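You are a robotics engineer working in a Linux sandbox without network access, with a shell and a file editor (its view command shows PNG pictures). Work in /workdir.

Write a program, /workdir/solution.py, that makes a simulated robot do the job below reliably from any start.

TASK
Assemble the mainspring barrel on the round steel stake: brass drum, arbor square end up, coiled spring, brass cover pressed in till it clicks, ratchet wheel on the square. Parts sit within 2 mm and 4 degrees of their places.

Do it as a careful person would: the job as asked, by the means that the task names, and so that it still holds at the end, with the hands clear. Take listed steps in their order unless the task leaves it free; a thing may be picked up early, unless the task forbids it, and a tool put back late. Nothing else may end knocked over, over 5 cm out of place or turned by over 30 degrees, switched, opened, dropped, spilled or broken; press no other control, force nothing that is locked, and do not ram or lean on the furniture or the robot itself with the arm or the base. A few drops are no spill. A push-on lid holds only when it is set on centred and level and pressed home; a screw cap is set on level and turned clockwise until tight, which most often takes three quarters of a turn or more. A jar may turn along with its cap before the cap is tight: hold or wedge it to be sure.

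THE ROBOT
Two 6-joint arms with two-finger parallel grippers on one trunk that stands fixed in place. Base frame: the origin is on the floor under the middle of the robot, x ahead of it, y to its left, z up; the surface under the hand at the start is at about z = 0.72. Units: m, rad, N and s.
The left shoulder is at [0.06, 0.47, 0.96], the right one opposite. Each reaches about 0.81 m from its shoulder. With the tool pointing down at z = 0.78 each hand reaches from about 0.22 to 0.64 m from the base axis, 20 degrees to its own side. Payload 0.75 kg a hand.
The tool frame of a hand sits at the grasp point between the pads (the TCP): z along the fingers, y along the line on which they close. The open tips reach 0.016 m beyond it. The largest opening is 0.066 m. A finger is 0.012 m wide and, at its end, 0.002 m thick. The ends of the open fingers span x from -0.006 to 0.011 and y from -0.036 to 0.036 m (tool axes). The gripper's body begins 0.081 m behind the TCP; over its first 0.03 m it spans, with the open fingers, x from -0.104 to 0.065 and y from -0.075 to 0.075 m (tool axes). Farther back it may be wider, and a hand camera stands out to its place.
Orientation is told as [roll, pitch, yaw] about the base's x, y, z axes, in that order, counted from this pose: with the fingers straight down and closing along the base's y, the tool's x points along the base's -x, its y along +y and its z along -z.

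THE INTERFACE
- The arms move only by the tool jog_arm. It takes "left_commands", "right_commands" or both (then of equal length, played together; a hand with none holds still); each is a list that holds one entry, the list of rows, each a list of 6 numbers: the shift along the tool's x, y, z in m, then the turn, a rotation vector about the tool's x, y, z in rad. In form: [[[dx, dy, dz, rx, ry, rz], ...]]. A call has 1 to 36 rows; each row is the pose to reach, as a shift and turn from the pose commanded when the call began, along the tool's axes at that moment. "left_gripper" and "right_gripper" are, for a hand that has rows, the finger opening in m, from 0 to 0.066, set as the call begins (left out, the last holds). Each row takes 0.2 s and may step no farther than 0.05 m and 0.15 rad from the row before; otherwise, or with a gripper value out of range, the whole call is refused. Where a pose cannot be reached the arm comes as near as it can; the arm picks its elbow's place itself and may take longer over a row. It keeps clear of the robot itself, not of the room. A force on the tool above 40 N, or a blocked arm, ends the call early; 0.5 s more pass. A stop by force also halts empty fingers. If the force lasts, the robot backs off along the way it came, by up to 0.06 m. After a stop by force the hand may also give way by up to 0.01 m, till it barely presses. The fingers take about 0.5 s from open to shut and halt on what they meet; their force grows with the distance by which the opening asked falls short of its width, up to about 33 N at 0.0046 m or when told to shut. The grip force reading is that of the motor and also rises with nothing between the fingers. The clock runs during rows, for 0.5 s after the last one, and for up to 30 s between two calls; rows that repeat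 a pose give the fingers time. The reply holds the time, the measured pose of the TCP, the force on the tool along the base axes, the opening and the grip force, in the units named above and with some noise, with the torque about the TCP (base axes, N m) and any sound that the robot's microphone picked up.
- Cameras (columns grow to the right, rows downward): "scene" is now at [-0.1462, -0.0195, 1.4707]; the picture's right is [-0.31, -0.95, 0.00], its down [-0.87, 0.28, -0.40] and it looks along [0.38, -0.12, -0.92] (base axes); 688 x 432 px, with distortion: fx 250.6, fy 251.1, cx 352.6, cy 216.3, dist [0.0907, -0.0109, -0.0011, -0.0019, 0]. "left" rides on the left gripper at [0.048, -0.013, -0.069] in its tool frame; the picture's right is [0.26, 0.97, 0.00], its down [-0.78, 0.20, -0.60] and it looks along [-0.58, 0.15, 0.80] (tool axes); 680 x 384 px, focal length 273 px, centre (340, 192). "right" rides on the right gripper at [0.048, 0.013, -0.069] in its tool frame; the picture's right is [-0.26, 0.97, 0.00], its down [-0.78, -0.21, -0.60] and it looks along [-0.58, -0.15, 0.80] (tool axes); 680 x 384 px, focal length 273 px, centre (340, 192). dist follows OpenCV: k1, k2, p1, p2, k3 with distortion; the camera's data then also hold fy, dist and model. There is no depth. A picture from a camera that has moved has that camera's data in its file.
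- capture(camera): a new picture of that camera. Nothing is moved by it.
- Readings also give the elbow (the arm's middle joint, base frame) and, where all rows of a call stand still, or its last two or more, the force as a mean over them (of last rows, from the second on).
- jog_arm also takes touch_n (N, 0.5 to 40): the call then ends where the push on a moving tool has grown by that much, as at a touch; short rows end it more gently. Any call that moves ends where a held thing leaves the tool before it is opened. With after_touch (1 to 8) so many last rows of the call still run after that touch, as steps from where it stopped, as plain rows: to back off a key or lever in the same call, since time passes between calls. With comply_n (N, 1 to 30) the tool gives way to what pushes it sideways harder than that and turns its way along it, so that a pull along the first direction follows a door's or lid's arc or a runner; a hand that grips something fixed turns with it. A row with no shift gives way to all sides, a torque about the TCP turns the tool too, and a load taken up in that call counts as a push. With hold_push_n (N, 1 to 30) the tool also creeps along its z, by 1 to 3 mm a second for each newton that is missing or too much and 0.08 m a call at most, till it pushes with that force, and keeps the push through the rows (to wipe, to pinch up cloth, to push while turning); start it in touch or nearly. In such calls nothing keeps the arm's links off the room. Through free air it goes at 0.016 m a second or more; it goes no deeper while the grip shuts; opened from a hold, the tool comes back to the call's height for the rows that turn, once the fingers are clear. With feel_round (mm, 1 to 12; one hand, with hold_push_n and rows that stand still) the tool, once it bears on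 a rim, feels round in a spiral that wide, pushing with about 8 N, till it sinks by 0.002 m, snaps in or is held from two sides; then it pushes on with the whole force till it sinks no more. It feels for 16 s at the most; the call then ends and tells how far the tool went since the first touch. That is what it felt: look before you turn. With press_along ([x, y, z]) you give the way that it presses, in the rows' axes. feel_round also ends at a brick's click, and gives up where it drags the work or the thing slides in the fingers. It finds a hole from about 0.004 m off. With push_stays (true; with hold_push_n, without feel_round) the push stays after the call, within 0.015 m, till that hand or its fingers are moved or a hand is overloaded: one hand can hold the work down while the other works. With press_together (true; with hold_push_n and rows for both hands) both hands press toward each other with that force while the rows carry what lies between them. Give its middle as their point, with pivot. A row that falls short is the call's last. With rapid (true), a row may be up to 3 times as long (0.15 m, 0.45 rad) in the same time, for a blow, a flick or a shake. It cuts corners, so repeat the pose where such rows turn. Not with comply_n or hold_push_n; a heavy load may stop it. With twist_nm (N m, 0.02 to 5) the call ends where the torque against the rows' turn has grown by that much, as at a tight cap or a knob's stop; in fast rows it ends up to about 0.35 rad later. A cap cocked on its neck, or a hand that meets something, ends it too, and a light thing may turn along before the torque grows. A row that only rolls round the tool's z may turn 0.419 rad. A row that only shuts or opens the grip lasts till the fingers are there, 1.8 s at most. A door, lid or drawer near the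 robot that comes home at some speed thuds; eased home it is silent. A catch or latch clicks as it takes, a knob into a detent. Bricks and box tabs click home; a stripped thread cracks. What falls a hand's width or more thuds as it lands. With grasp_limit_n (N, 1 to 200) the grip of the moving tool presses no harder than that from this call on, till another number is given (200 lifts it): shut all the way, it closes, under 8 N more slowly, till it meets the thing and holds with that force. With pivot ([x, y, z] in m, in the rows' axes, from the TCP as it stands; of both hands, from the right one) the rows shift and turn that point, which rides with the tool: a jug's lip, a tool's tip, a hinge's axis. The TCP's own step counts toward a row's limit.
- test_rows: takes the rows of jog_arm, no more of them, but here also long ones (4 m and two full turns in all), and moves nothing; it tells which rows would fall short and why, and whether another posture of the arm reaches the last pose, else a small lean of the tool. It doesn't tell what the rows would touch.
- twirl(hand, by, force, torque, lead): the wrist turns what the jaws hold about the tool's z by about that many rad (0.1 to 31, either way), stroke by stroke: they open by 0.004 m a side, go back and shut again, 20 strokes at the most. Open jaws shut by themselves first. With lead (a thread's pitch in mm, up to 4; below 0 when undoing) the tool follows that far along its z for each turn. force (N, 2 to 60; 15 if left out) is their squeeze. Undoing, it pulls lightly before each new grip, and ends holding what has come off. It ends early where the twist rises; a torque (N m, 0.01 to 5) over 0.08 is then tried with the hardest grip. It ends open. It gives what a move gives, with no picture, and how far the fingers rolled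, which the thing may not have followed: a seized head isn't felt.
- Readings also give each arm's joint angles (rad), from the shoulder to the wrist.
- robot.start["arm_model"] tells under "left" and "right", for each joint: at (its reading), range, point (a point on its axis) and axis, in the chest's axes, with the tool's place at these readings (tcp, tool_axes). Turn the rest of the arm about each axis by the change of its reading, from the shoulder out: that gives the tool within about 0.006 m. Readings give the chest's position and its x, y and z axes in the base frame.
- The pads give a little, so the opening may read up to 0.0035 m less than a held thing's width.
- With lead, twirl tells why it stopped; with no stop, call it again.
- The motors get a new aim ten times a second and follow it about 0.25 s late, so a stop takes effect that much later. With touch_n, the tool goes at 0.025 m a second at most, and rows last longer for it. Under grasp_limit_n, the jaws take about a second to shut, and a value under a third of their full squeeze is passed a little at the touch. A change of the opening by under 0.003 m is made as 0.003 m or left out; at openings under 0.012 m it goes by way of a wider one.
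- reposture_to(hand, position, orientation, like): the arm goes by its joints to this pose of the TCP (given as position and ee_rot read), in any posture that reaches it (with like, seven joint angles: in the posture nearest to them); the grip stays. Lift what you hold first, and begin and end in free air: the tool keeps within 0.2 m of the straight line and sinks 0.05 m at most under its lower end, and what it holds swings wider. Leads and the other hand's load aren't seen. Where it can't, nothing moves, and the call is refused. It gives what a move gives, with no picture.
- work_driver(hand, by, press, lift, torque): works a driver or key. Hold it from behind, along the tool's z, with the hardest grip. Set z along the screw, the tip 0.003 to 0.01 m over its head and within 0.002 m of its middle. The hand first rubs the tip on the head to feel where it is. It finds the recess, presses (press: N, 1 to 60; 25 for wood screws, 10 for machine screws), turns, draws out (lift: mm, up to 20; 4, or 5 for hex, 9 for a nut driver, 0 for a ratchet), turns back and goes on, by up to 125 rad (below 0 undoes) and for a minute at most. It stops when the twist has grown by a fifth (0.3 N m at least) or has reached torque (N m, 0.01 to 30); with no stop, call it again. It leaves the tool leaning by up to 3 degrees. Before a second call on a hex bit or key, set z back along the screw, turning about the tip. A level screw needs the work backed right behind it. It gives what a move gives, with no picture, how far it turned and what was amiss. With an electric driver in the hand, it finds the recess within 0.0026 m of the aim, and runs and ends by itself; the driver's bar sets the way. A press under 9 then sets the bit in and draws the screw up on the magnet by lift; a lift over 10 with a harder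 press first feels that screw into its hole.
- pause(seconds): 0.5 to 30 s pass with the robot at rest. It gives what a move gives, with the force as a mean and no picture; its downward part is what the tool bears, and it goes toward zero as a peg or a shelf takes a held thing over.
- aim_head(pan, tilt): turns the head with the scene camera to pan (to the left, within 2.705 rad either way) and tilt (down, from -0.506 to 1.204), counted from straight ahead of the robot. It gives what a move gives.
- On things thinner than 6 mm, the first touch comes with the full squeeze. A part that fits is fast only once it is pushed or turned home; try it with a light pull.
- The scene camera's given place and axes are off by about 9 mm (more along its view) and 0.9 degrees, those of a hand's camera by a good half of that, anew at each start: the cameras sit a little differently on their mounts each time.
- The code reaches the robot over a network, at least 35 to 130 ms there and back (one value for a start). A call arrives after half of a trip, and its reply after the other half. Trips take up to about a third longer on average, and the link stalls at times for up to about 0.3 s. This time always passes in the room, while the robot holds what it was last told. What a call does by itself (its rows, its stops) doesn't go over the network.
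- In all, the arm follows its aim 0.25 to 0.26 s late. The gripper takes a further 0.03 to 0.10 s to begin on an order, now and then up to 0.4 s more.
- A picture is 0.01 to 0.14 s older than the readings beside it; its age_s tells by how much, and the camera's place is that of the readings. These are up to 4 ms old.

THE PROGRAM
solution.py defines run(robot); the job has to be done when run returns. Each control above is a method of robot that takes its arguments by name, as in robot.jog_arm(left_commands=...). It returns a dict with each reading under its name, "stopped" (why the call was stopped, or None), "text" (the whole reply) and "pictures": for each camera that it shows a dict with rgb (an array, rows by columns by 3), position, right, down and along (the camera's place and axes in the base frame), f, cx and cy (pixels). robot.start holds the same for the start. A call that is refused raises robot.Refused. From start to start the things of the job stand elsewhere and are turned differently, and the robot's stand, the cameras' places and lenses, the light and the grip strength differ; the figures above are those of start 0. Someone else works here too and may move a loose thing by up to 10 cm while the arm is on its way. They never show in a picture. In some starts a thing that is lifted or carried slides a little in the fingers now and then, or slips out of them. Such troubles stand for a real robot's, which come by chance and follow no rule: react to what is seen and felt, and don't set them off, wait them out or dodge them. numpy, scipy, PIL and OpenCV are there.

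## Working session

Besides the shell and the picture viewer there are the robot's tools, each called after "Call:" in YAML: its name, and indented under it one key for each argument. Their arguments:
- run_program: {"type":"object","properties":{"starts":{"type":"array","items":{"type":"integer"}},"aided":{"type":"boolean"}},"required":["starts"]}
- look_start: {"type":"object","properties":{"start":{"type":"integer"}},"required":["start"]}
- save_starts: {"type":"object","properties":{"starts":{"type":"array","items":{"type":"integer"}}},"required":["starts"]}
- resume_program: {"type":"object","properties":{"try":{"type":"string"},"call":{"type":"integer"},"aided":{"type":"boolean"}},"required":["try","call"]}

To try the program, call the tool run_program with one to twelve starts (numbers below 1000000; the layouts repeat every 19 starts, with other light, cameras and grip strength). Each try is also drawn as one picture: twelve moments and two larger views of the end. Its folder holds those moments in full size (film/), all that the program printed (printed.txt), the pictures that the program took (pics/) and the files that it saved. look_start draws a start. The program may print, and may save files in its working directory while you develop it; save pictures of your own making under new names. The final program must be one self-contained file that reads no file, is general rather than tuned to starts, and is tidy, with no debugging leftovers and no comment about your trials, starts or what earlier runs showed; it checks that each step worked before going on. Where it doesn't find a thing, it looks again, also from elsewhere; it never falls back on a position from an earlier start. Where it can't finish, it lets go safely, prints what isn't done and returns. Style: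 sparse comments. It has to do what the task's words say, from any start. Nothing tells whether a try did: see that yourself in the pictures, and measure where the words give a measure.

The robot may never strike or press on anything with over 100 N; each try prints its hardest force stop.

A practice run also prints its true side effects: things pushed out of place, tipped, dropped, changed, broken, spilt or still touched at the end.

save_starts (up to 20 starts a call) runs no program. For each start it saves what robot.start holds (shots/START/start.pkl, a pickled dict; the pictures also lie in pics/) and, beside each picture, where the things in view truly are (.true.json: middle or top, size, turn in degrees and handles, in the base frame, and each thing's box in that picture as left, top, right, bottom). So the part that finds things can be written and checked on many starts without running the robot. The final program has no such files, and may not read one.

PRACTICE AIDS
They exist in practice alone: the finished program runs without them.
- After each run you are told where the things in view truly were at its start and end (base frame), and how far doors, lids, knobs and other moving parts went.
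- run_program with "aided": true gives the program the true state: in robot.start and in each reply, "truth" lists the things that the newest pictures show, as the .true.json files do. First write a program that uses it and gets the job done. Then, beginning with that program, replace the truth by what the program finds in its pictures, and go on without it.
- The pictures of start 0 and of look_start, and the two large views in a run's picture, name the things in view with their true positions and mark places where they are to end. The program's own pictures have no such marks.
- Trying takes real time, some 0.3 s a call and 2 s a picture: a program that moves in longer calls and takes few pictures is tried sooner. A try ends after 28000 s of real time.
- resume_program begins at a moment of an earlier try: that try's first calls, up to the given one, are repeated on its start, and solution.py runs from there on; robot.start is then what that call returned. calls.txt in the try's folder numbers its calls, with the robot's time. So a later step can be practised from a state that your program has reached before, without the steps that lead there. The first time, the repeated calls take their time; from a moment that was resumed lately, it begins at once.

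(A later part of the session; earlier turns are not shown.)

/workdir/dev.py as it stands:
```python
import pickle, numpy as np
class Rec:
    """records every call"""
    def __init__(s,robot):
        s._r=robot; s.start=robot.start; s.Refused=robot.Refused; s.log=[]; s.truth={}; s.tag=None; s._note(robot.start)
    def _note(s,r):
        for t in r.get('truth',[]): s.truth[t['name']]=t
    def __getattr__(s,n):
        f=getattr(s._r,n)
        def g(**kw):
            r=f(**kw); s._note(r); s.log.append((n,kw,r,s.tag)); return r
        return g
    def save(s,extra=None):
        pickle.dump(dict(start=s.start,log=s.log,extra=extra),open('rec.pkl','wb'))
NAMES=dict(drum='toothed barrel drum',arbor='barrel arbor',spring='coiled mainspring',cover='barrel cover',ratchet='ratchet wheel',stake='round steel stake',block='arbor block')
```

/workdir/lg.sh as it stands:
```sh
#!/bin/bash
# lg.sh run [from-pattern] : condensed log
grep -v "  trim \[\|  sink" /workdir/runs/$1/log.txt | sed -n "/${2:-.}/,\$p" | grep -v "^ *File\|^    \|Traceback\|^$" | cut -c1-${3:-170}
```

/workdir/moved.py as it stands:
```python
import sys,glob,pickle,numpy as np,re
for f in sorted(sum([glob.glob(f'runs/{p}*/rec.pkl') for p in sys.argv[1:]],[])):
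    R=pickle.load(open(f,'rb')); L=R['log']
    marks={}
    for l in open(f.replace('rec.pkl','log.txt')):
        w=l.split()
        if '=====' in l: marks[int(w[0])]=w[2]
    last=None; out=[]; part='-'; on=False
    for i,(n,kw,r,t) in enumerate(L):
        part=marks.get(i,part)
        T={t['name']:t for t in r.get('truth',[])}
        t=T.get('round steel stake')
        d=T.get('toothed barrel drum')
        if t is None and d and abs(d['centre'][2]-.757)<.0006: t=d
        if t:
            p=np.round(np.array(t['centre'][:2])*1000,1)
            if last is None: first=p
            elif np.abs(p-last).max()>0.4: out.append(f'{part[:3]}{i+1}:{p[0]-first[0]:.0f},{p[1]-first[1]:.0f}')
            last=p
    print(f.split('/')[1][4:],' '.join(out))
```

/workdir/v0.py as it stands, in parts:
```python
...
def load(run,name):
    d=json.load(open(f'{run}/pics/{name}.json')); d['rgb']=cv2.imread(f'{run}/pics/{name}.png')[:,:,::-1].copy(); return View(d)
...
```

Call:
run_program:
  starts: [138,139,140,141,142,143,144,145,146,147,148,149]
  aided: true

```text
start 138: the program ran to its end; ended at 568 s after 383 calls; force stops 0; side effects: none; picture: runs/039_start138/film.png
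truly, at the start (base frame, m): toothed barrel drum middle [0.572, 0.211, 0.731], turned -91.0 degrees; barrel arbor middle [0.474, 0.266, 0.758], turned -71.0 degrees; coiled mainspring middle [0.371, 0.166, 0.727], turned 38.0 degrees; ratchet wheel middle [0.505, -0.018, 0.726], turned -178.0 degrees; barrel cover middle [0.412, -0.05, 0.725], turned -31.0 degrees; arbor block middle [0.474, 0.266, 0.731], turned -71.0 degrees; round steel stake middle [0.52, 0.1, 0.735], turned -90.0 degrees; solder reel middle [0.645, 0.205, 0.732], turned 90.0 degrees; socket switch middle [0.678, 0.084, 0.751], turned to -12.0 degrees (shut -12.0, open 12.0); steel parts tray middle [0.66, 0.325, 0.729], turned 92.0 degrees
truly, at the end (base frame, m): toothed barrel drum middle [0.521, 0.099, 0.757], turned 40.0 degrees; barrel arbor middle [0.521, 0.099, 0.766], turned -106.0 degrees; ratchet wheel middle [0.522, 0.098, 0.783], turned 164.0 degrees; barrel cover middle [0.521, 0.099, 0.772], turned -11.0 degrees; tub lid middle [0.638, -0.625, 0.756], turned 90.0 degrees; black screw tub middle [0.638, -0.625, 0.739], turned 90.0 degrees; arbor block middle [0.473, 0.265, 0.731], turned -71.0 degrees; steel parts tray middle [0.66, 0.325, 0.729], turned 92.0 degrees
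truly, parts that move: socket switch turns from -12 (shut) to 12 (open) degrees: -12 at the start, -12 to -12 on the way, -12 at the end; lighter button slides from 0 (shut) to 4 (open) mm: -0 at the start, -0 to -0 on the way, -0 at the end
trouble: no pose of the hand reaches there
trouble: the ratchet has slid to the very tips of the fingers
trouble: the ratchet has slid to the very tips of the fingers
The barrel is assembled.

start 139: the program ran to its end; ended at 620 s after 377 calls; force stops 0; side effects: none; picture: runs/039_start139/film.png
truly, at the start (base frame, m): toothed barrel drum middle [0.532, -0.175, 0.731], turned -22.0 degrees; barrel arbor middle [0.52, 0.19, 0.758], turned -85.0 degrees; coiled mainspring middle [0.438, 0.216, 0.727], turned -9.0 degrees; ratchet wheel middle [0.413, -0.259, 0.726], turned -69.0 degrees; barrel cover middle [0.428, -0.117, 0.725], turned -88.0 degrees; arbor block middle [0.52, 0.19, 0.731], turned -85.0 degrees; round steel stake middle [0.52, 0.0, 0.735], turned -90.0 degrees; solder reel middle [0.645, 0.105, 0.732], turned 90.0 degrees
truly, at the end (base frame, m): toothed barrel drum middle [0.52, -0.001, 0.757], turned -57.0 degrees; barrel arbor middle [0.52, -0.001, 0.766], turned -134.0 degrees; ratchet wheel middle [0.521, -0.001, 0.783], turned -44.0 degrees; barrel cover middle [0.52, -0.001, 0.772], turned 61.0 degrees; tub lid middle [0.638, -0.725, 0.756], turned 90.0 degrees; black screw tub middle [0.638, -0.725, 0.739], turned 90.0 degrees
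truly, parts that move: socket switch turns from -12 (shut) to 12 (open) degrees: -12 at the start, -12 to -12 on the way, -12 at the end; red power button slides from 0 (shut) to 3 (open) mm: -0 at the start, -0 to -0 on the way, -0 at the end; meter dial turns from 0 (shut) to -100 (open) degrees: -0 at the start, -0 to -0 on the way, -0 at the end
trouble: the drum was not found
trouble: the right arm stopped short: stopped in row 1 (right hand): the held t
The barrel is assembled.

start 140: the program ran to its end; ended at 403 s after 263 calls; force stops 0; side effects: none; picture: runs/039_start140/film.png
truly, at the start (base frame, m): toothed barrel drum middle [0.319, 0.261, 0.731], turned -142.0 degrees; barrel arbor middle [0.256, 0.385, 0.758], turned -90.0 degrees; coiled mainspring middle [0.29, -0.115, 0.727], turned -94.0 degrees; ratchet wheel middle [0.265, -0.03, 0.726], turned -122.0 degrees; barrel cover middle [0.279, 0.064, 0.725], turned 12.0 degrees; arbor block middle [0.256, 0.385, 0.731], turned -90.0 degrees; steel parts tray middle [0.51, 0.375, 0.729], turned 92.0 degrees; solder reel middle [0.495, 0.255, 0.732], turned 90.0 degrees; round steel stake middle [0.37, 0.15, 0.735], turned -90.0 degrees; socket switch middle [0.528, 0.134, 0.751], turned to -12.0 degrees (shut -12.0, open 12.0); soldering iron rest middle [0.62, 0.28, 0.736], turned 90.0 degrees
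truly, at the end (base frame, m): 
truly, parts that move: socket switch turns from -12 (shut) to 12 (open) degrees: -12 at the start, -12 to -12 on the way, -12 at the end; clock recess bush turns from -3 (shut) to 3 (open) degrees: -0 at the start, -0 to -0 on the way, -0 at the end; lighter button slides from 0 (shut) to 4 (open) mm: -0 at the start, -0 to -0 on the way, -0 at the end
trouble: the left arm stopped short: stopped in row 5 (left hand): the held thi
The barrel is assembled.

start 141: the program ran to its end; ended at 508 s after 318 calls; force stops 0; side effects: none; picture: runs/039_start141/film.png
truly, at the start (base frame, m): toothed barrel drum middle [0.405, -0.102, 0.731], turned -18.0 degrees; barrel arbor middle [0.332, 0.2, 0.758], turned -58.0 degrees; coiled mainspring middle [0.426, 0.142, 0.727], turned 158.0 degrees; ratchet wheel middle [0.403, -0.264, 0.726], turned -107.0 degrees; barrel cover middle [0.301, 0.016, 0.725], turned 7.0 degrees; arbor block middle [0.332, 0.2, 0.731], turned -58.0 degrees; round steel stake middle [0.42, 0.0, 0.735], turned -90.0 degrees; solder reel middle [0.545, 0.105, 0.732], turned 90.0 degrees; steel parts tray middle [0.56, 0.225, 0.729], turned 92.0 degrees; socket switch middle [0.578, -0.016, 0.751], turned to -12.0 degrees (shut -12.0, open 12.0); soldering iron rest middle [0.67, 0.13, 0.736], turned 90.0 degrees; lighter button middle [0.687, -0.162, 0.725], slid to -0.0 (shut 0.0, open 0.004)
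truly, at the end (base frame, m): toothed barrel drum middle [0.421, -0.001, 0.757], turned 19.0 degrees; barrel arbor middle [0.421, -0.001, 0.766], turned -104.0 degrees; ratchet wheel middle [0.421, -0.001, 0.783], turned -104.0 degrees; barrel cover middle [0.421, -0.001, 0.772], turned -39.0 degrees; tub lid middle [0.538, -0.725, 0.756], turned 90.0 degrees; black screw tub middle [0.538, -0.725, 0.739], turned 90.0 degrees; arbor block middle [0.332, 0.2, 0.731], turned -58.0 degrees; steel parts tray middle [0.56, 0.225, 0.729], turned 92.0 degrees
truly, parts that move: socket switch turns from -12 (shut) to 12 (open) degrees: -12 at the start, -12 to -12 on the way, -12 at the end; lighter button slides from 0 (shut) to 4 (open) mm: -0 at the start, -0 to -0 on the way, -0 at the end; red power button slides from 0 (shut) to 3 (open) mm: -0 at the start, -0 to -0 on the way, -0 at the end
trouble: the left arm stopped short: stopped in row 6 (left hand): the held thi
The barrel is assembled.

start 142: the program ran to its end; ended at 441 s after 283 calls; force stops 0; side effects: none; picture: runs/039_start142/film.png
truly, at the start (base frame, m): toothed barrel drum middle [0.388, 0.16, 0.731], turned 172.0 degrees; barrel arbor middle [0.408, 0.286, 0.758], turned -106.0 degrees; coiled mainspring middle [0.307, 0.25, 0.727], turned -140.0 degrees; ratchet wheel middle [0.463, 0.139, 0.726], turned -51.0 degrees; barrel cover middle [0.399, -0.122, 0.725], turned -32.0 degrees; round steel stake middle [0.42, 0.05, 0.735], turned -90.0 degrees; socket switch middle [0.578, 0.035, 0.751], turned to -12.0 degrees (shut -12.0, open 12.0); arbor block middle [0.408, 0.286, 0.731], turned -106.0 degrees; solder reel middle [0.545, 0.155, 0.732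], turned 90.0 degrees; steel parts tray middle [0.56, 0.275, 0.729], turned 92.0 degrees; lighter button middle [0.687, -0.112, 0.725], slid to -0.0 (shut 0.0, open 0.004)
truly, at the end (base frame, m): toothed barrel drum middle [0.421, 0.05, 0.757], turned -180.0 degrees; barrel arbor middle [0.421, 0.05, 0.766], turned -160.0 degrees; ratchet wheel middle [0.421, 0.049, 0.783], turned -70.0 degrees; barrel cover middle [0.421, 0.05, 0.772], turned 148.0 degrees; tub lid middle [0.538, -0.675, 0.756], turned 90.0 degrees; black screw tub middle [0.538, -0.675, 0.739], turned 90.0 degrees; arbor block middle [0.409, 0.285, 0.731], turned -106.0 degrees; steel parts tray middle [0.56, 0.275, 0.729], turned 92.0 degrees
truly, parts that move: socket switch turns from -12 (shut) to 12 (open) degrees: -12 at the start, -12 to -12 on the way, -12 at the end; lighter button slides from 0 (shut) to 4 (open) mm: -0 at the start, -0 to -0 on the way, -0 at the end
The barrel is assembled.

start 143: the program ran to its end; ended at 658 s after 412 calls; force stops 0; side effects: none; picture: runs/039_start143/film.png
truly, at the start (base frame, m): toothed barrel drum middle [0.499, 0.107, 0.731], turned 75.0 degrees; barrel arbor middle [0.412, 0.192, 0.758], turned -80.0 degrees; coiled mainspring middle [0.48, -0.199, 0.727], turned 126.0 degrees; ratchet wheel middle [0.452, -0.096, 0.726], turned -6.0 degrees; barrel cover middle [0.573, -0.094, 0.725], turned 116.0 degrees; arbor block middle [0.412, 0.192, 0.731], turned -80.0 degrees; round steel stake middle [0.52, 0.0, 0.735], turned -90.0 degrees; solder reel middle [0.645, 0.105, 0.732], turned 90.0 degrees
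truly, at the end (base frame, m): toothed barrel drum middle [0.52, 0.0, 0.757], turned 60.0 degrees; barrel arbor middle [0.52, 0.0, 0.766], turned -118.0 degrees; ratchet wheel middle [0.52, 0.0, 0.783], turned -28.0 degrees; barrel cover middle [0.52, 0.0, 0.772], turned 134.0 degrees; tub lid middle [0.638, -0.725, 0.756], turned 90.0 degrees; black screw tub middle [0.638, -0.725, 0.739], turned 90.0 degrees; arbor block middle [0.411, 0.193, 0.731], turned -80.0 degrees
truly, parts that move: socket switch turns from -12 (shut) to 12 (open) degrees: -12 at the start, -12 to -12 on the way, -12 at the end; red power button slides from 0 (shut) to 3 (open) mm: -0 at the start, -0 to -0 on the way, -0 at the end; meter dial turns from 0 (shut) to -100 (open) degrees: -0 at the start, -0 to -0 on the way, -0 at the end
trouble: the drum was not found
trouble: the cover has slid to the very tips of the fingers
trouble: the ratchet was not found
The barrel is assembled.

start 144: the program ran to its end; ended at 514 s after 344 calls; force stops 0; side effects: none; picture: runs/039_start144/film.png
truly, at the start (base frame, m): toothed barrel drum middle [0.412, -0.154, 0.731], turned -86.0 degrees; barrel arbor middle [0.439, 0.205, 0.758], turned -63.0 degrees; coiled mainspring middle [0.534, -0.223, 0.727], turned -110.0 degrees; ratchet wheel middle [0.427, 0.081, 0.726], turned -169.0 degrees; barrel cover middle [0.333, 0.057, 0.725], turned 35.0 degrees; arbor block middle [0.439, 0.205, 0.731], turned -63.0 degrees; round steel stake middle [0.47, 0.0, 0.735], turned -90.0 degrees; solder reel middle [0.595, 0.105, 0.732], turned 90.0 degrees; steel parts tray middle [0.61, 0.225, 0.729], turned 92.0 degrees; socket switch middle [0.628, -0.015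, 0.751], turned to -12.0 degrees (shut -12.0, open 12.0)
truly, at the end (base frame, m): toothed barrel drum middle [0.471, -0.001, 0.757], turned 13.0 degrees; barrel arbor middle [0.471, -0.001, 0.766], turned -101.0 degrees; ratchet wheel middle [0.472, -0.001, 0.783], turned 169.0 degrees; barrel cover middle [0.471, -0.001, 0.772], turned -5.0 degrees; tub lid middle [0.588, -0.725, 0.756], turned 90.0 degrees; black screw tub middle [0.588, -0.725, 0.739], turned 90.0 degrees; arbor block middle [0.44, 0.203, 0.731], turned -63.0 degrees
truly, parts that move: socket switch turns from -12 (shut) to 12 (open) degrees: -12 at the start, -12 to -12 on the way, -12 at the end; meter dial turns from 0 (shut) to -100 (open) degrees: -0 at the start, -0 to -0 on the way, -0 at the end; lighter button slides from 0 (shut) to 4 (open) mm: -0 at the start, -0 to -0 on the way, -0 at the end
trouble: the drum was not found
The barrel is assembled.

start 145: the program ran to its end; ended at 490 s after 313 calls; force stops 0; side effects: none; picture: runs/039_start145/film.png
truly, at the start (base frame, m): toothed barrel drum middle [0.354, 0.185, 0.731], turned 99.0 degrees; barrel arbor middle [0.459, 0.233, 0.758], turned -112.0 degrees; coiled mainspring middle [0.34, -0.21, 0.727], turned -140.0 degrees; ratchet wheel middle [0.377, -0.052, 0.726], turned -147.0 degrees; barrel cover middle [0.523, -0.121, 0.725], turned -101.0 degrees; arbor block middle [0.459, 0.233, 0.731], turned -112.0 degrees; round steel stake middle [0.47, 0.05, 0.735], turned -90.0 degrees; solder reel middle [0.595, 0.155, 0.732], turned 90.0 degrees; steel parts tray middle [0.61, 0.275, 0.729], turned 92.0 degrees; socket switch middle [0.628, 0.034, 0.751], turned to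 -12.0 degrees (shut -12.0, open 12.0); soldering iron rest middle [0.72, 0.18, 0.736], turned 90.0 degrees
truly, at the end (base frame, m): toothed barrel drum middle [0.471, 0.049, 0.757], turned 53.0 degrees; barrel arbor middle [0.471, 0.049, 0.766], turned -151.0 degrees; ratchet wheel middle [0.472, 0.049, 0.783], turned 119.0 degrees; barrel cover middle [0.471, 0.049, 0.772], turned -142.0 degrees; tub lid middle [0.588, -0.675, 0.756], turned 90.0 degrees; black screw tub middle [0.588, -0.675, 0.739], turned 90.0 degrees; arbor block middle [0.459, 0.232, 0.731], turned -112.0 degrees; steel parts tray middle [0.61, 0.275, 0.729], turned 92.0 degrees
truly, parts that move: socket switch turns from -12 (shut) to 12 (open) degrees: -12 at the start, -12 to -12 on the way, -12 at the end; lighter button slides from 0 (shut) to 4 (open) mm: -0 at the start, -0 to -0 on the way, -0 at the end; meter dial turns from 0 (shut) to -100 (open) degrees: -0 at the start, -0 to -0 on the way, -0 at the end
The barrel is assembled.

start 146: the program ran to its end; ended at 498 s after 363 calls; force stops 0; side effects: none; picture: runs/039_start146/film.png
truly, at the start (base frame, m): toothed barrel drum middle [0.315, 0.049, 0.731], turned -21.0 degrees; barrel arbor middle [0.351, 0.236, 0.758], turned -69.0 degrees; coiled mainspring middle [0.427, 0.146, 0.727], turned 159.0 degrees; ratchet wheel middle [0.362, -0.138, 0.726], turned -29.0 degrees; barrel cover middle [0.467, -0.107, 0.725], turned -50.0 degrees; arbor block middle [0.351, 0.236, 0.731], turned -69.0 degrees; round steel stake middle [0.42, 0.05, 0.735], turned -90.0 degrees; solder reel middle [0.545, 0.155, 0.732], turned 90.0 degrees; steel parts tray middle [0.56, 0.275, 0.729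], turned 92.0 degrees; socket switch middle [0.578, 0.034, 0.751], turned to -12.0 degrees (shut -12.0, open 12.0); soldering iron rest middle [0.67, 0.18, 0.736], turned 90.0 degrees
truly, at the end (base frame, m): toothed barrel drum middle [0.42, 0.05, 0.757], turned 147.0 degrees; barrel arbor middle [0.421, 0.05, 0.766], turned -90.0 degrees; ratchet wheel middle [0.421, 0.049, 0.783], turned 90.0 degrees; barrel cover middle [0.42, 0.05, 0.772], turned -44.0 degrees; tub lid middle [0.538, -0.675, 0.756], turned 90.0 degrees; black screw tub middle [0.538, -0.675, 0.739], turned 90.0 degrees; arbor block middle [0.35, 0.236, 0.731], turned -70.0 degrees; steel parts tray middle [0.56, 0.275, 0.729], turned 92.0 degrees
truly, parts that move: socket switch turns from -12 (shut) to 12 (open) degrees: -12 at the start, -12 to -12 on the way, -12 at the end; meter dial turns from 0 (shut) to -100 (open) degrees: -0 at the start, -0 to -0 on the way, -0 at the end
trouble: the drum was not found
The barrel is assembled.

start 147: the program ran to its end; ended at 498 s after 336 calls; force stops 0; side effects: none; picture: runs/039_start147/film.png
truly, at the start (base frame, m): toothed barrel drum middle [0.422, 0.16, 0.731], turned -137.0 degrees; barrel arbor middle [0.46, 0.276, 0.758], turned -86.0 degrees; coiled mainspring middle [0.525, 0.171, 0.727], turned 34.0 degrees; ratchet wheel middle [0.48, -0.036, 0.726], turned 87.0 degrees; barrel cover middle [0.421, -0.181, 0.725], turned -55.0 degrees; arbor block middle [0.46, 0.276, 0.731], turned -86.0 degrees; round steel stake middle [0.52, 0.05, 0.735], turned -90.0 degrees; steel parts tray middle [0.66, 0.275, 0.729], turned 92.0 degrees; solder reel middle [0.645, 0.155, 0.732], turned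 90.0 degrees; socket switch middle [0.678, 0.034, 0.751], turned to -12.0 degrees (shut -12.0, open 12.0)
truly, at the end (base frame, m): toothed barrel drum middle [0.52, 0.049, 0.757], turned -171.0 degrees; barrel arbor middle [0.52, 0.049, 0.766], turned -140.0 degrees; ratchet wheel middle [0.52, 0.049, 0.783], turned 40.0 degrees; barrel cover middle [0.52, 0.049, 0.772], turned 176.0 degrees; arbor block middle [0.462, 0.274, 0.731], turned -86.0 degrees; tub lid middle [0.638, -0.675, 0.756], turned 90.0 degrees; black screw tub middle [0.638, -0.675, 0.739], turned 90.0 degrees
truly, parts that move: socket switch turns from -12 (shut) to 12 (open) degrees: -12 at the start, -12 to -12 on the way, -12 at the end
trouble: the spring has slid to the very tips of the fingers
trouble: the right arm stopped short: stopped in row 7 (right hand): the held t
The barrel is assembled.

start 148: the program ran to its end; ended at 333 s after 243 calls; force stops 0; side effects: none; picture: runs/039_start148/film.png
truly, at the start (base frame, m): toothed barrel drum middle [0.366, 0.196, 0.731], turned -54.0 degrees; barrel arbor middle [0.415, 0.303, 0.758], turned -100.0 degrees; coiled mainspring middle [0.403, -0.098, 0.727], turned 24.0 degrees; ratchet wheel middle [0.39, 0.111, 0.726], turned -80.0 degrees; barrel cover middle [0.497, 0.188, 0.725], turned 116.0 degrees; round steel stake middle [0.47, 0.05, 0.735], turned -90.0 degrees; arbor block middle [0.415, 0.303, 0.731], turned -100.0 degrees; socket switch middle [0.628, 0.034, 0.751], turned to -12.0 degrees (shut -12.0, open 12.0); solder reel middle [0.595, 0.155, 0.732], turned 90.0 degrees; steel parts tray middle [0.61, 0.275, 0.729], turned 92.0 degrees
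truly, at the end (base frame, m): toothed barrel drum middle [0.47, 0.049, 0.757], turned -90.0 degrees; barrel arbor middle [0.47, 0.049, 0.766], turned -139.0 degrees; ratchet wheel middle [0.47, 0.049, 0.783], turned -140.0 degrees; barrel cover middle [0.47, 0.049, 0.772], turned 118.0 degrees; tub lid middle [0.588, -0.675, 0.756], turned 90.0 degrees; arbor block middle [0.416, 0.303, 0.731], turned -100.0 degrees; black screw tub middle [0.588, -0.675, 0.739], turned 90.0 degrees; steel parts tray middle [0.61, 0.275, 0.729], turned 92.0 degrees
truly, parts that move: socket switch turns from -12 (shut) to 12 (open) degrees: -12 at the start, -12 to -12 on the way, -12 at the end
The barrel is assembled.

start 149: the program ran to its end; ended at 356 s after 258 calls; force stops 0; side effects: none; picture: runs/039_start149/film.png
truly, at the start (base frame, m): toothed barrel drum middle [0.447, 0.207, 0.731], turned -78.0 degrees; barrel arbor middle [0.345, 0.266, 0.758], turned -108.0 degrees; coiled mainspring middle [0.283, 0.043, 0.727], turned 12.0 degrees; ratchet wheel middle [0.384, -0.061, 0.726], turned -51.0 degrees; barrel cover middle [0.329, 0.142, 0.725], turned 80.0 degrees; round steel stake middle [0.42, 0.1, 0.735], turned -90.0 degrees; arbor block middle [0.345, 0.266, 0.731], turned -108.0 degrees; steel parts tray middle [0.56, 0.325, 0.729], turned 92.0 degrees; socket switch middle [0.578, 0.085, 0.751], turned to -12.0 degrees (shut -12.0, open 12.0); solder reel middle [0.545, 0.205, 0.732], turned 90.0 degrees; soldering iron rest middle [0.67, 0.23, 0.736], turned 90.0 degrees; lighter button middle [0.687, -0.062, 0.725], slid to -0.0 (shut 0.0, open 0.004); orange lighter middle [0.723, -0.064, 0.725], turned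 -174.0 degrees
truly, at the end (base frame, m): toothed barrel drum middle [0.421, 0.1, 0.757], turned -108.0 degrees; barrel arbor middle [0.421, 0.1, 0.766], turned -132.0 degrees; ratchet wheel middle [0.421, 0.099, 0.783], turned -132.0 degrees; barrel cover middle [0.421, 0.1, 0.772], turned 72.0 degrees; tub lid middle [0.538, -0.625, 0.756], turned 90.0 degrees; black screw tub middle [0.538, -0.625, 0.739], turned 90.0 degrees; steel parts tray middle [0.56, 0.325, 0.729], turned 92.0 degrees; arbor block middle [0.347, 0.265, 0.731], turned -108.0 degrees; solder reel middle [0.545, 0.205, 0.732], turned 90.0 degrees
truly, parts that move: socket switch turns from -12 (shut) to 12 (open) degrees: -12 at the start, -12 to -12 on the way, -12 at the end; lighter button slides from 0 (shut) to 4 (open) mm: -0 at the start, -0 to -0 on the way, -0 at the end
trouble: the left arm stopped short: stopped in row 6 (left hand): the held thi
The barrel is assembled.
```

```bash
cd /workdir; ls runs/039_start140 runs/039_start140/film; ./lg.sh 039_start140 "===== ratchet" 170 | grep -v "lag\|opened" | tail -22; python3 -c "
from PIL import Image
im=Image.open('runs/039_start140/film.png'); print(im.size); im.thumbnail((1300,1300)); im.save('tmp/s.png')"
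```

```text
runs/039_start140:
calls.txt
ck_arbor_79.pkl
ck_cover_162.pkl
ck_drum_23.pkl
ck_ratchet_212.pkl
ck_spring_121.pkl
film
film.png
fits.png
log.txt
pics
printed.txt
rec.pkl
solution.py

runs/039_start140/film:
00_0s.png
01_21s.png
02_41s.png
03_67s.png
04_89s.png
05_114s.png
06_136s.png
07_170s.png
08_222s.png
09_278s.png
10_328s.png
11_403s.png
220 yaw left 0.00 cost -0.30 [1.0 1.2 0.8 0.5 1.4 0.9]
222 refind ratchet 2.40 False d [-0.1 -1.4 3.8] sag [4.7 -3.1 -1.3] at [264.8 -36.6 731.2]
224 refind ratchet 2.34 False d [0.1 0.0 -0.7] sag [4.5 -2.9 -1.5] at [264.9 -36.6 730.6]
230 grasp miss [1.4 -2.8 -0.5]
232 gripped 13.60 [-1.9 -1.1 5.5] 28.50
235 held ratchet 1.78 [-1.1 1.6 4.9] tilt [-24.5 0.1] spin 58.79 w 13.60
236 yaw left 0.38 cost 0.08 [0.6 0.7 1.5 0.5 1.2 0.8]
238 held ratchet 1.64 [-1.1 1.7 5.9] tilt [-26.0 -0.1] spin 60.70 w 13.60
238 refind stake 1.58 False d [8.6 -0.4 10.1] sag [4.7 -1.3 -1.3] at [372.0 144.8 728.2]
238   seat drum 2.46 [1.0 -0.5 26.8] tilt [0.0 0.0] spin -14.40 (array([370., 149., 757.]), 0, -150.0)
238   seat arbor 1.46 [-0.2 0.1 17.9] tilt [1.3 -0.6] spin -14.07 (array([370., 149., 766.]), 0, -103.0)
238   seat cover 2.29 [0.9 -0.2 48.2] tilt [0.0 -0.0] spin 30.64 (array([370., 149., 772.]), 0, 42.0)
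238   seat spring 0.50 [0.0 0.0 29.7] tilt [0.0 0.0] spin -0.09 (array([370., 150., 757.]), 0, 108.0)
240 held ratchet 1.28 [-1.2 1.7 6.3] tilt [-26.0 0.1] spin 60.40 w 13.60
240 refind stake 1.52 False d [-0.0 -0.9 -1.3] sag [4.6 -1.1 -1.4] at [371.9 143.9 726.7]
261 refind stake 1.40 False d [-0.2 0.0 0.4] sag [4.0 -1.4 -1.7] at [371.7 143.9 727.1]
261   seat drum 2.31 [1.1 -0.5 27.5] tilt [0.0 -0.0] spin -14.47 (array([370., 149., 757.]), 0, -150.0)
261   seat arbor 1.52 [-0.6 0.3 17.8] tilt [3.3 -1.7] spin -16.27 (array([371., 149., 766.]), 1, -104.0)
261   seat cover 3.00 [0.6 -0.2 46.1] tilt [0.0 -0.0] spin 30.57 (array([370., 149., 772.]), 0, 42.0)
261   seat ratchet 1.30 [1.6 -0.7 58.4] tilt [0.0 -0.0] spin 75.50 (array([371., 149., 783.]), 0, -104.0)
261   seat spring 0.22 [0.0 0.0 29.7] tilt [0.0 0.0] spin -0.15 (array([370., 150., 757.]), 0, 108.0)
262 real 577.28
(1280, 1000)
```

View /workdir/tmp/s.png

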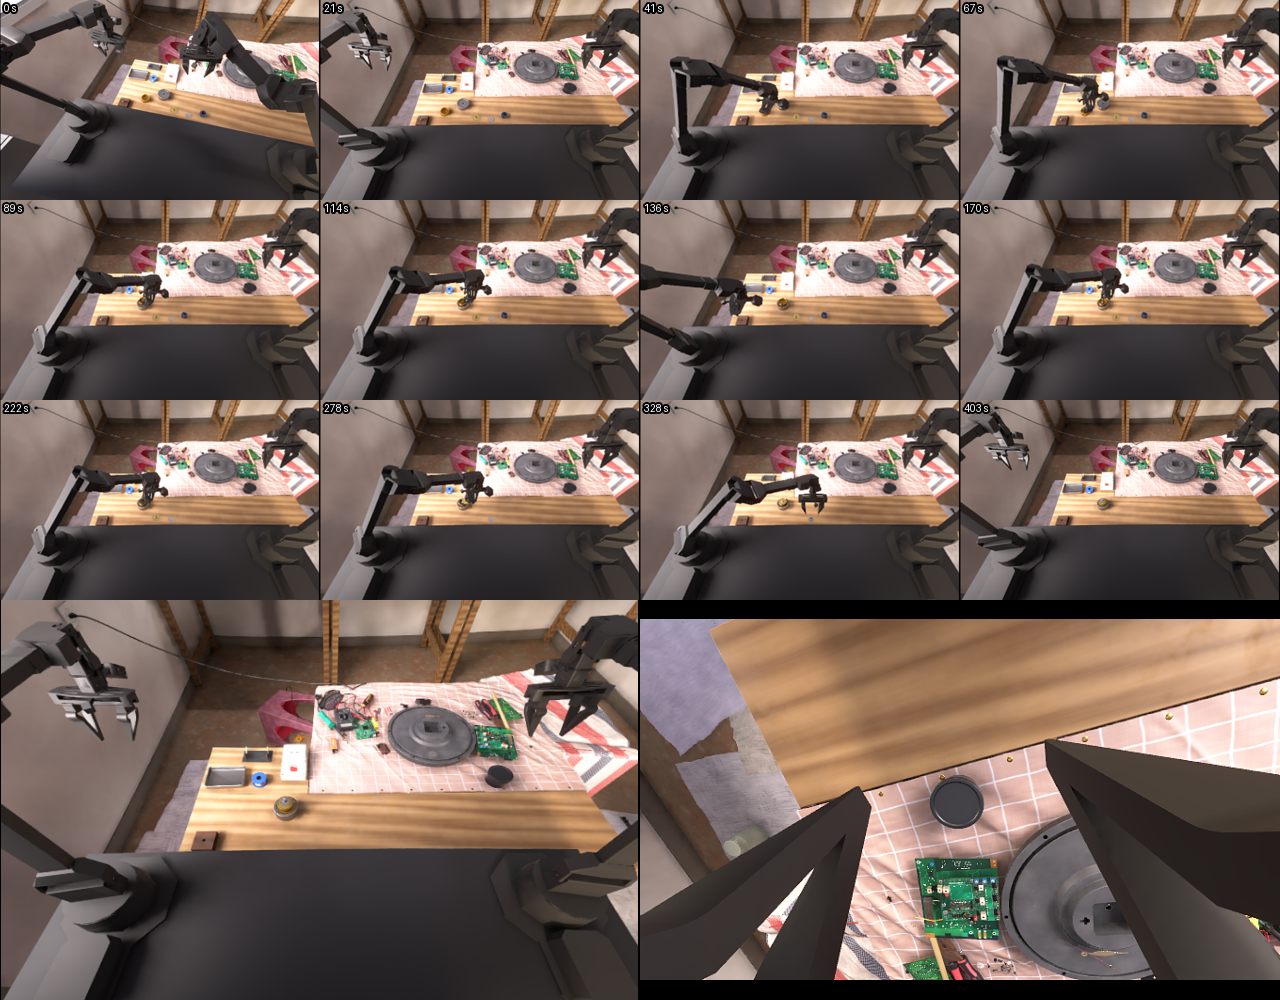

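```bash
cd /workdir; for s in 139 143 144 146; do echo "--- $s"; ./lg.sh 039_start$s "===== drum" 175 | grep -v "lag\|opened\|seat" | head -12; done; python3 moved.py 039
```

```text
--- 139
 22 ===== drum
 25 yaw right 5.37 cost 0.20 [0.4 1.1 0.9 0.5 1.3 1.2]
 27 refind drum 1.40 False d [12.0 -1.5 2.9] sag [-1.1 -2.2 -0.5] at [534.1 -175.7 722.9]
 28 yaw right 5.37 cost -0.84 [0.4 1.1 0.8 0.5 1.3 1.1]
 30 refind drum 0.03 False d [-10.6 15.9 -4.8] sag [-1.1 -2.2 -0.5] at [523.5 -159.8 718.1]
 30 TROUBLE Lost('the drum was not found')
 35 survey drum [555.6 -120.7 720.0] 0.23 (array([ 567., -118.,  731.]), 0, -22.0)
 36 yaw right 3.01 cost 0.25 [0.7 1.0 1.1 -0.5 0.8 -2.0]
 39 refind drum 1.66 False d [7.4 2.4 -1.0] sag [2.5 1.1 1.2] at [562.9 -118.3 719.0]
 40 yaw right 3.01 cost -0.97 [0.7 1.0 1.1 -0.4 0.8 -2.0]
 42 refind drum 1.65 False d [0.6 0.3 0.6] sag [2.3 1.3 1.1] at [563.6 -118.0 719.6]
 44 refind drum 1.73 False d [-0.2 -0.1 0.0] sag [2.1 1.1 1.0] at [563.3 -118.1 719.6]
--- 143
 23 ===== drum
 24 yaw left 1.31 cost 0.10 [0.5 1.0 1.2 0.6 1.0 1.4]
 26 refind drum 1.62 False d [6.9 -2.4 -6.6] sag [-1.8 2.6 3.8] at [495.2 106.1 713.4]
 27 yaw left 1.31 cost -0.99 [0.5 1.0 1.1 0.6 1.0 1.4]
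 29 refind drum 0.06 False d [8.9 14.7 -8.5] sag [-1.8 2.6 3.8] at [504.1 120.8 704.8]
 29 TROUBLE Lost('the drum was not found')
 34 survey drum [545.4 108.7 720.0] 0.22 (array([561., 109., 731.]), 0, 75.0)
 35 yaw left 3.27 cost 0.76 [0.8 1.0 1.2 -0.6 0.7 -1.9]
 37 refind drum 1.58 False d [16.5 -3.4 -0.0] sag [1.2 -0.8 5.5] at [561.9 105.3 720.0]
 38 yaw left 3.27 cost -0.44 [0.8 1.0 1.1 -0.7 0.8 -1.9]
 40 refind drum 1.58 False d [-0.4 -0.7 0.8] sag [0.6 -1.3 5.1] at [561.6 104.6 720.8]
 42 refind drum 1.49 False d [0.1 -0.6 0.0] sag [0.7 -1.8 5.2] at [561.7 104.1 720.8]
--- 144
 21 ===== drum
 23 yaw right 0.00 cost 0.14 [0.6 1.0 1.2 0.3 1.4 0.5]
 25 refind drum 1.25 False d [15.6 1.7 -7.9] sag [2.4 0.9 1.2] at [416.5 -158.3 712.1]
 26 yaw right 0.00 cost -0.98 [0.6 1.0 1.0 0.2 1.5 0.6]
 28 refind drum 1.38 False d [-2.3 0.7 0.7] sag [3.0 2.2 1.5] at [414.2 -157.5 712.7]
 30 refind drum 1.24 False d [-0.1 -0.0 0.7] sag [3.0 2.1 1.5] at [414.1 -157.5 713.4]
 31 grasp miss [-1.8 -1.2 -1.3]
 33 gripped 52.40 [-3.9 -1.1 9.8] 32.90
 36 held drum 1.10 [-4.1 -0.0 10.2] tilt [-26.2 0.0] spin -0.34 w 52.40
 36 spot [360.0 -40.0 720.0]
 37 yaw right 5.89 cost 0.06 [0.8 1.1 1.0 0.4 1.3 1.1]
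 54 yaw left 3.27 cost 0.26 [1.2 1.1 1.0 -0.5 1.0 -1.7]
--- 146
 21 ===== drum
 22 yaw left 3.93 cost 0.07 [1.2 1.0 1.2 -0.4 1.3 -0.9]
 24 refind drum 1.92 False d [7.0 1.1 2.2] sag [2.2 -0.9 -3.6] at [318.1 52.0 722.2]
 25 yaw left 3.93 cost -1.00 [1.2 0.9 1.2 -0.4 1.3 -0.9]
 27 refind drum 0.08 False d [-4.7 -13.0 9.7] sag [2.2 -0.9 -3.6] at [313.4 39.0 731.8]
 27 TROUBLE Lost('the drum was not found')
 32 survey drum [317.0 -27.7 720.0] 0.40 (array([314., -31., 731.]), 0, -25.0)
 39 yaw left 0.79 cost 0.65 [0.9 0.9 1.2 0.6 1.0 1.5]
 41 refind drum 1.84 False d [-1.8 0.6 -0.3] sag [-0.0 0.3 -4.6] at [315.2 -27.2 719.7]
 42 yaw left 0.79 cost -0.50 [0.9 1.0 1.1 0.5 1.0 1.5]
 44 refind drum 1.75 False d [-0.4 -0.5 -0.1] sag [-0.4 0.2 -4.8] at [314.8 -27.6 719.6]
 46 refind drum 1.68 False d [-0.4 -0.1 0.1] sag [-0.4 0.1 -4.8] at [314.4 -27.8 719.7]
start138 dru52:0,-1 rat229:1,-1 rat232:0,-1 rat266:1,-1 rat268:0,-1 rat382:1,-1
start139 dru103:1,-1 arb146:0,-1
start140 
start141 dru60:1,-1
start142 rat283:1,0
start143 spr123:0,1 spr126:0,0 spr158:0,1 spr160:0,0 cov200:0,1 cov203:0,0 cov276:0,1 cov278:0,0 rat325:-1,1 rat327:0,0 rat329:-1,1 rat333:0,0 rat368:-1,1 rat370:0,0
start144 dru110:1,-1 arb156:0,0 spr166:1,0 spr168:0,0 spr205:1,0 spr207:0,0 rat343:1,-1
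start145 dru55:1,-1 cov185:0,-1 cov187:1,-1 cov223:0,-1 cov225:1,-1 cov259:0,-1 rat313:1,-1
start146 
start147 rat336:0,-1
start148 rat242:0,-1
start149 rat258:1,0
```

```bash
cd /workdir; ./lg.sh 039_start138 "." 175 | grep -v "lag\|opened\|seat" | grep -B6 -A6 "TROUBLE" | head -70; echo; ./lg.sh 039_start143 "===== ratchet" 175 | grep -v "lag\|opened\|seat" | head -24
```

```text
198 yaw left 2.62 cost 4.72 [0.9 1.1 0.9 -0.5 0.7 -2.5]
200 refind ratchet 2.37 False d [-2.1 0.7 2.0] sag [6.3 0.5 3.3] at [508.8 -18.0 720.1]
202 refind ratchet 2.52 False d [-0.2 0.3 -0.3] sag [5.5 0.6 2.8] at [508.5 -17.8 719.8]
208 grasp miss [-2.3 0.5 -0.1]
210 gripped 13.40 [4.6 -3.1 5.2] 28.10
213 held ratchet 1.98 [3.2 -1.9 6.7] tilt [-32.0 -0.9] spin -148.05 w 13.40
213 TROUBLE Misfit('no pose of the hand reaches there')
213 spot [508.5 -17.8 719.8]
214 yaw left 2.62 cost -0.59 [0.9 1.1 0.9 -0.5 0.7 -2.5]
231 yaw right 3.14 cost 0.33 [0.9 1.1 0.9 -0.5 0.9 -1.9]
233 refind ratchet 2.24 False d [-1.8 1.3 3.9] sag [-1.1 0.0 -0.6] at [509.1 -17.8 723.0]
234 yaw right 3.14 cost -0.85 [0.9 1.1 0.9 -0.5 0.9 -2.0]
236 refind ratchet 2.90 False d [-0.9 1.7 0.1] sag [-1.2 -0.6 -0.6] at [508.2 -16.1 723.1]
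--
270 yaw left 3.27 cost -0.78 [1.1 0.9 1.2 -0.6 1.0 -1.6]
272 refind ratchet 2.37 False d [-1.1 0.1 2.6] sag [5.4 -3.0 2.5] at [408.8 40.1 726.5]
274 refind ratchet 2.27 False d [0.5 0.1 0.4] sag [4.9 -3.0 2.2] at [409.3 40.2 727.0]
280 grasp miss [-0.8 0.7 -0.7]
282 gripped 13.70 [3.6 -1.0 4.7] 27.80
285 held ratchet 1.93 [3.2 0.7 11.8] tilt [-26.9 -0.2] spin 166.91 w 13.70
285 TROUBLE Misfit('the ratchet has slid to the very tips of the fingers')
286 spot [409.3 40.2 727.0]
287 yaw left 3.27 cost 0.95 [1.1 0.9 1.2 -0.6 1.0 -1.6]
303 yaw left 2.88 cost 1.76 [1.0 0.8 1.4 -0.7 0.7 -1.9]
305 refind ratchet 1.57 False d [-2.1 -0.0 -8.0] sag [6.6 -0.9 3.2] at [408.8 38.3 717.9]
306 yaw left 2.88 cost 0.49 [1.0 0.9 1.4 -0.7 0.7 -1.9]
308 refind ratchet 2.48 False d [0.1 0.7 5.9] sag [5.7 -1.1 2.7] at [408.9 39.1 723.8]
310 refind ratchet 2.63 False d [0.0 -0.3 -0.9] sag [5.1 -0.8 2.5] at [408.9 38.8 722.9]
316 grasp miss [-2.1 1.1 0.3]
318 gripped 13.70 [4.6 -1.9 5.6] 28.70
321 held ratchet 1.74 [4.4 -1.0 5.5] tilt [-26.9 -0.8] spin -167.71 w 13.70
322 yaw left 2.63 cost 2.77 [0.7 0.8 1.4 -0.4 0.6 -2.7]
324 held ratchet 1.84 [4.5 -1.1 8.6] tilt [-26.7 -0.7] spin -167.84 w 13.70
324 TROUBLE Misfit('the ratchet has slid to the very tips of the fingers')
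324 spot [408.9 38.8 722.9]
325 yaw left 3.67 cost 0.31 [1.1 1.1 0.9 -0.5 1.3 -1.4]
339 yaw left 3.67 cost 0.67 [1.1 1.1 0.9 -0.6 1.3 -1.3]
341 refind ratchet 1.45 False d [2.1 0.8 -4.4] sag [3.8 -3.5 1.8] at [413.1 36.8 724.7]
342 yaw left 3.67 cost -0.61 [1.1 1.1 0.9 -0.5 1.3 -1.4]
344 refind ratchet 2.36 False d [-2.0 -0.4 3.5] sag [4.0 -4.7 1.8] at [411.1 36.4 728.1]

324 ===== ratchet
326 yaw right 5.76 cost 0.19 [0.6 1.1 1.0 0.4 1.3 1.0]
328 refind ratchet 0.96 False d [15.0 0.9 13.4] sag [0.0 0.0 0.0] at [450.3 -100.4 733.4]
328 refind ratchet 0.96 False d [15.0 0.9 13.4] sag [0.0 0.0 0.0] at [450.3 -100.4 733.4]
328 TROUBLE Lost('the ratchet was not found')
331 survey ratchet [431.3 -101.3 720.0] 0.12 (array([452., -96., 726.]), 0, -6.0)
332 yaw right 5.11 cost 0.21 [0.6 0.9 1.4 0.6 0.9 1.4]
334 refind ratchet 1.46 False d [22.8 -0.2 -5.5] sag [1.8 -1.1 0.8] at [454.1 -101.4 714.5]
335 yaw right 5.11 cost -0.98 [0.6 0.9 1.3 0.6 1.0 1.4]
337 refind ratchet 1.99 False d [-0.1 1.9 8.5] sag [2.0 -1.2 0.9] at [454.0 -99.5 723.1]
339 refind ratchet 2.11 False d [0.4 0.1 -0.1] sag [2.0 -1.3 0.9] at [454.3 -99.5 723.0]
345 grasp miss [-0.5 2.2 -0.6]
347 gripped 13.40 [0.3 3.7 5.4] 32.70
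350 held ratchet 1.47 [-1.6 2.7 5.4] tilt [-25.4 0.4] spin 61.96 w 13.40
350 spot [420.0 20.0 720.0]
351 yaw right 4.84 cost 0.20 [0.8 1.0 1.1 0.5 0.8 1.9]
369 yaw left 3.14 cost 0.70 [1.1 0.9 1.3 -0.8 0.7 -1.6]
372 refind ratchet 1.58 False d [-1.0 -0.0 -2.2] sag [1.3 -1.7 5.5] at [419.3 22.0 718.5]
373 yaw left 3.14 cost -0.35 [1.1 0.9 1.3 -0.8 0.8 -1.6]
375 refind ratchet 2.54 False d [-0.5 0.5 4.2] sag [0.6 -1.9 5.1] at [418.8 22.4 722.7]
377 refind ratchet 2.60 False d [-0.3 0.2 -0.1] sag [0.3 -2.1 4.9] at [418.5 22.6 722.6]
383 grasp miss [-1.2 1.6 0.2]
385 gripped 13.40 [4.5 -0.7 6.2] 33.10
388 held ratchet 1.82 [3.4 1.2 6.0] tilt [-30.9 0.5] spin 155.28 w 13.40
```

```bash
cd /workdir; cat devlog.py | head -90; cat moved.py; cat chk.py
```

```text
import numpy as np, time
np.set_printoptions(precision=2,suppress=True,linewidth=200)
F=None; IMS=[]; ROBOT=None; MOVES=[]
def fmt(x):
    if isinstance(x,(float,np.floating)): return f'{x:.2f}'
    if isinstance(x,np.ndarray): return '['+' '.join(f'{v:.1f}' for v in x.ravel())+']'
    return str(x)
def log(*a):
    if F: F.write(f'{len(ROBOT.log):3d} '+' '.join(map(fmt,a))+'\n'); F.flush()
def show(view,items,text):
    if F:
        from viz import draw
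        try: IMS.append(draw(view,items,220,f'{len(ROBOT.log)} {text}'))
        except Exception as e: pass
def extra(r): return [l for l in r['text'].split('\n') if l and not l.startswith(('time_s','left_','right_','chest','head','left joints','right joints'))]
def truth(n):
    from dev import NAMES
    t=ROBOT.truth.get(NAMES[n.split()[-1]]) if ROBOT else None
    return t and (np.array(t['centre'])*1000,t['tilt'],t['yaw'])
from dev import NAMES
def wrap_run(robot,go):
    global F,ROBOT
    from dev import Rec
    from viz import sheet
    import traceback
    ROBOT=Rec(robot); F=open('log.txt','w'); t=time.time()
    try: go(ROBOT)
    except Exception as e:
        log('EXC',traceback.format_exc()); print('EXC',repr(e))
    finally:
        ROBOT.save(MOVES)
        if IMS: sheet(IMS,8,'fits.png')
        log('real',time.time()-t)

import pickle
def checkpoint(job,name):
    if not F: return
    rs=[job,*job.hands]; r=job.robot; reps=[h.reply for h in job.hands]
    for o in rs: o.robot=None
    for h in job.hands: h.reply=None
    pickle.dump(job,open(f'ck_{name}_{len(ROBOT.log)}.pkl','wb'))
    for o in rs: o.robot=r
    for h,x in zip(job.hands,reps): h.reply=x
def restore(robot,run,name):
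    import glob
    job=pickle.load(open(glob.glob(f'/workdir/runs/{run}/ck_{name}_*.pkl')[0],'rb'))
    for o in [job,*job.hands]: o.robot=robot
    r=robot.pause(seconds=0.5)
    for h in job.hands: h.read(r)
    return job
import sys,glob,pickle,numpy as np,re
for f in sorted(sum([glob.glob(f'runs/{p}*/rec.pkl') for p in sys.argv[1:]],[])):
    R=pickle.load(open(f,'rb')); L=R['log']
    marks={}
    for l in open(f.replace('rec.pkl','log.txt')):
        w=l.split()
        if '=====' in l: marks[int(w[0])]=w[2]
    last=None; out=[]; part='-'; on=False
    for i,(n,kw,r,t) in enumerate(L):
        part=marks.get(i,part)
        T={t['name']:t for t in r.get('truth',[])}
        t=T.get('round steel stake')
        d=T.get('toothed barrel drum')
        if t is None and d and abs(d['centre'][2]-.757)<.0006: t=d
        if t:
            p=np.round(np.array(t['centre'][:2])*1000,1)
            if last is None: first=p
            elif np.abs(p-last).max()>0.4: out.append(f'{part[:3]}{i+1}:{p[0]-first[0]:.0f},{p[1]-first[1]:.0f}')
            last=p
    print(f.split('/')[1][4:],' '.join(out))
import sys,glob,re,numpy as np,collections
num=lambda s:[float(x) for x in re.findall(r'-?\d+\.?\d*',s)]
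S=collections.defaultdict(list)
for f in sorted(sum([glob.glob(f'runs/{r}_*/log.txt') for r in sys.argv[1:]],[])):
    ph=None
    for l in open(f):
        w=l.split()
        if '=====' in l: ph=w[2]
        if len(w)>2 and w[1]=='seat' and w[2]==ph and ph!='spring':
            n=num(l); S[ph].append((n[1],np.hypot(n[2],n[3]),n[4],f[5:16]))
for k,v in S.items():
    a=np.array([x[:3] for x in v]); print(k,len(a),'fit',np.percentile(a[:,0],[0,5,50]).round(2),min(v)[3],'off',np.percentile(a[:,1],[50,95,100]).round(2),'z',np.percentile(a[:,2],[0,5,50,95,100]).round(1))
```

```bash
cd /workdir; cat > offs.py <<'E'
import sys,glob,pickle,numpy as np,collections
N={'drum':('toothed barrel drum',.757),'arbor':('barrel arbor',.766),'spring':('coiled mainspring',.757),'cover':('barrel cover',.772),'ratchet':('ratchet wheel',.783)}
S=collections.defaultdict(list)
for f in sorted(sum([glob.glob(f'runs/{p}*/rec.pkl') for p in sys.argv[1:]],[])):
    L=pickle.load(open(f,'rb'))['log']
    last={}
    for n,kw,r,t in L:
        for t in r.get('truth',[]): last[t['name']]=t
    if 'round steel stake' not in last: continue
    s=np.array(last['round steel stake']['centre'])
    for k,(n,z) in N.items():
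        t=last.get(n)
        if t and abs(t['centre'][2]-z)<.003 and np.hypot(*(np.array(t['centre'])-s)[:2])<.01:
            S[k].append((*np.round(1000*(np.array(t['centre'])-s)[:2]),round(1000*(t['centre'][2]-z)),t['tilt']))
for k,v in S.items(): print(k,len(v),collections.Counter(tuple(int(x) for x in e) for e in v).most_common())
print(last['coiled mainspring'])
E
python3 offs.py 025 027 034 039
```

```text
drum 48 [((0, -1, 0, 0), 18), ((1, 0, 0, 0), 12), ((0, 0, 0, 0), 9), ((1, -1, 0, 0), 6), ((-1, 0, 0, 0), 3)]
arbor 47 [((0, -1, 0, 1), 11), ((1, 0, 0, 1), 9), ((1, -1, 0, 1), 8), ((0, 0, 0, 0), 7), ((0, -1, 0, 0), 4), ((1, 0, 0, 0), 3), ((0, 0, 0, 1), 2), ((-1, 0, 0, 0), 1), ((-1, 0, 0, 1), 1), ((1, -1, 0, 0), 1)]
spring 47 [((1, 0, 0, 0), 12), ((0, -1, 0, 0), 9), ((0, 0, 0, 0), 9), ((1, -1, 0, 0), 7), ((-1, -1, 0, 0), 4), ((-1, 0, 0, 0), 3), ((0, 1, 0, 0), 1), ((2, -1, 0, 0), 1), ((-1, 1, 0, 0), 1)]
cover 44 [((0, -1, 0, 0), 17), ((1, 0, 0, 0), 10), ((0, 0, 0, 0), 8), ((1, -1, 0, 0), 6), ((-1, 0, 0, 0), 3)]
ratchet 42 [((1, -1, 0, 0), 19), ((0, 0, 0, 0), 7), ((0, -1, 0, 0), 5), ((2, -1, 0, 0), 3), ((1, 0, 0, 0), 3), ((-1, 0, 0, 0), 2), ((2, 0, 0, 0), 2), ((0, -2, 0, 0), 1)]
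{'name': 'coiled mainspring', 'centre': [0.42, 0.1, 0.757], 'size': [0.042, 0.042, 0.015], 'yaw': -34.0, 'tilt': 0, 'foot_top_z': [0.749, 0.764]}
```

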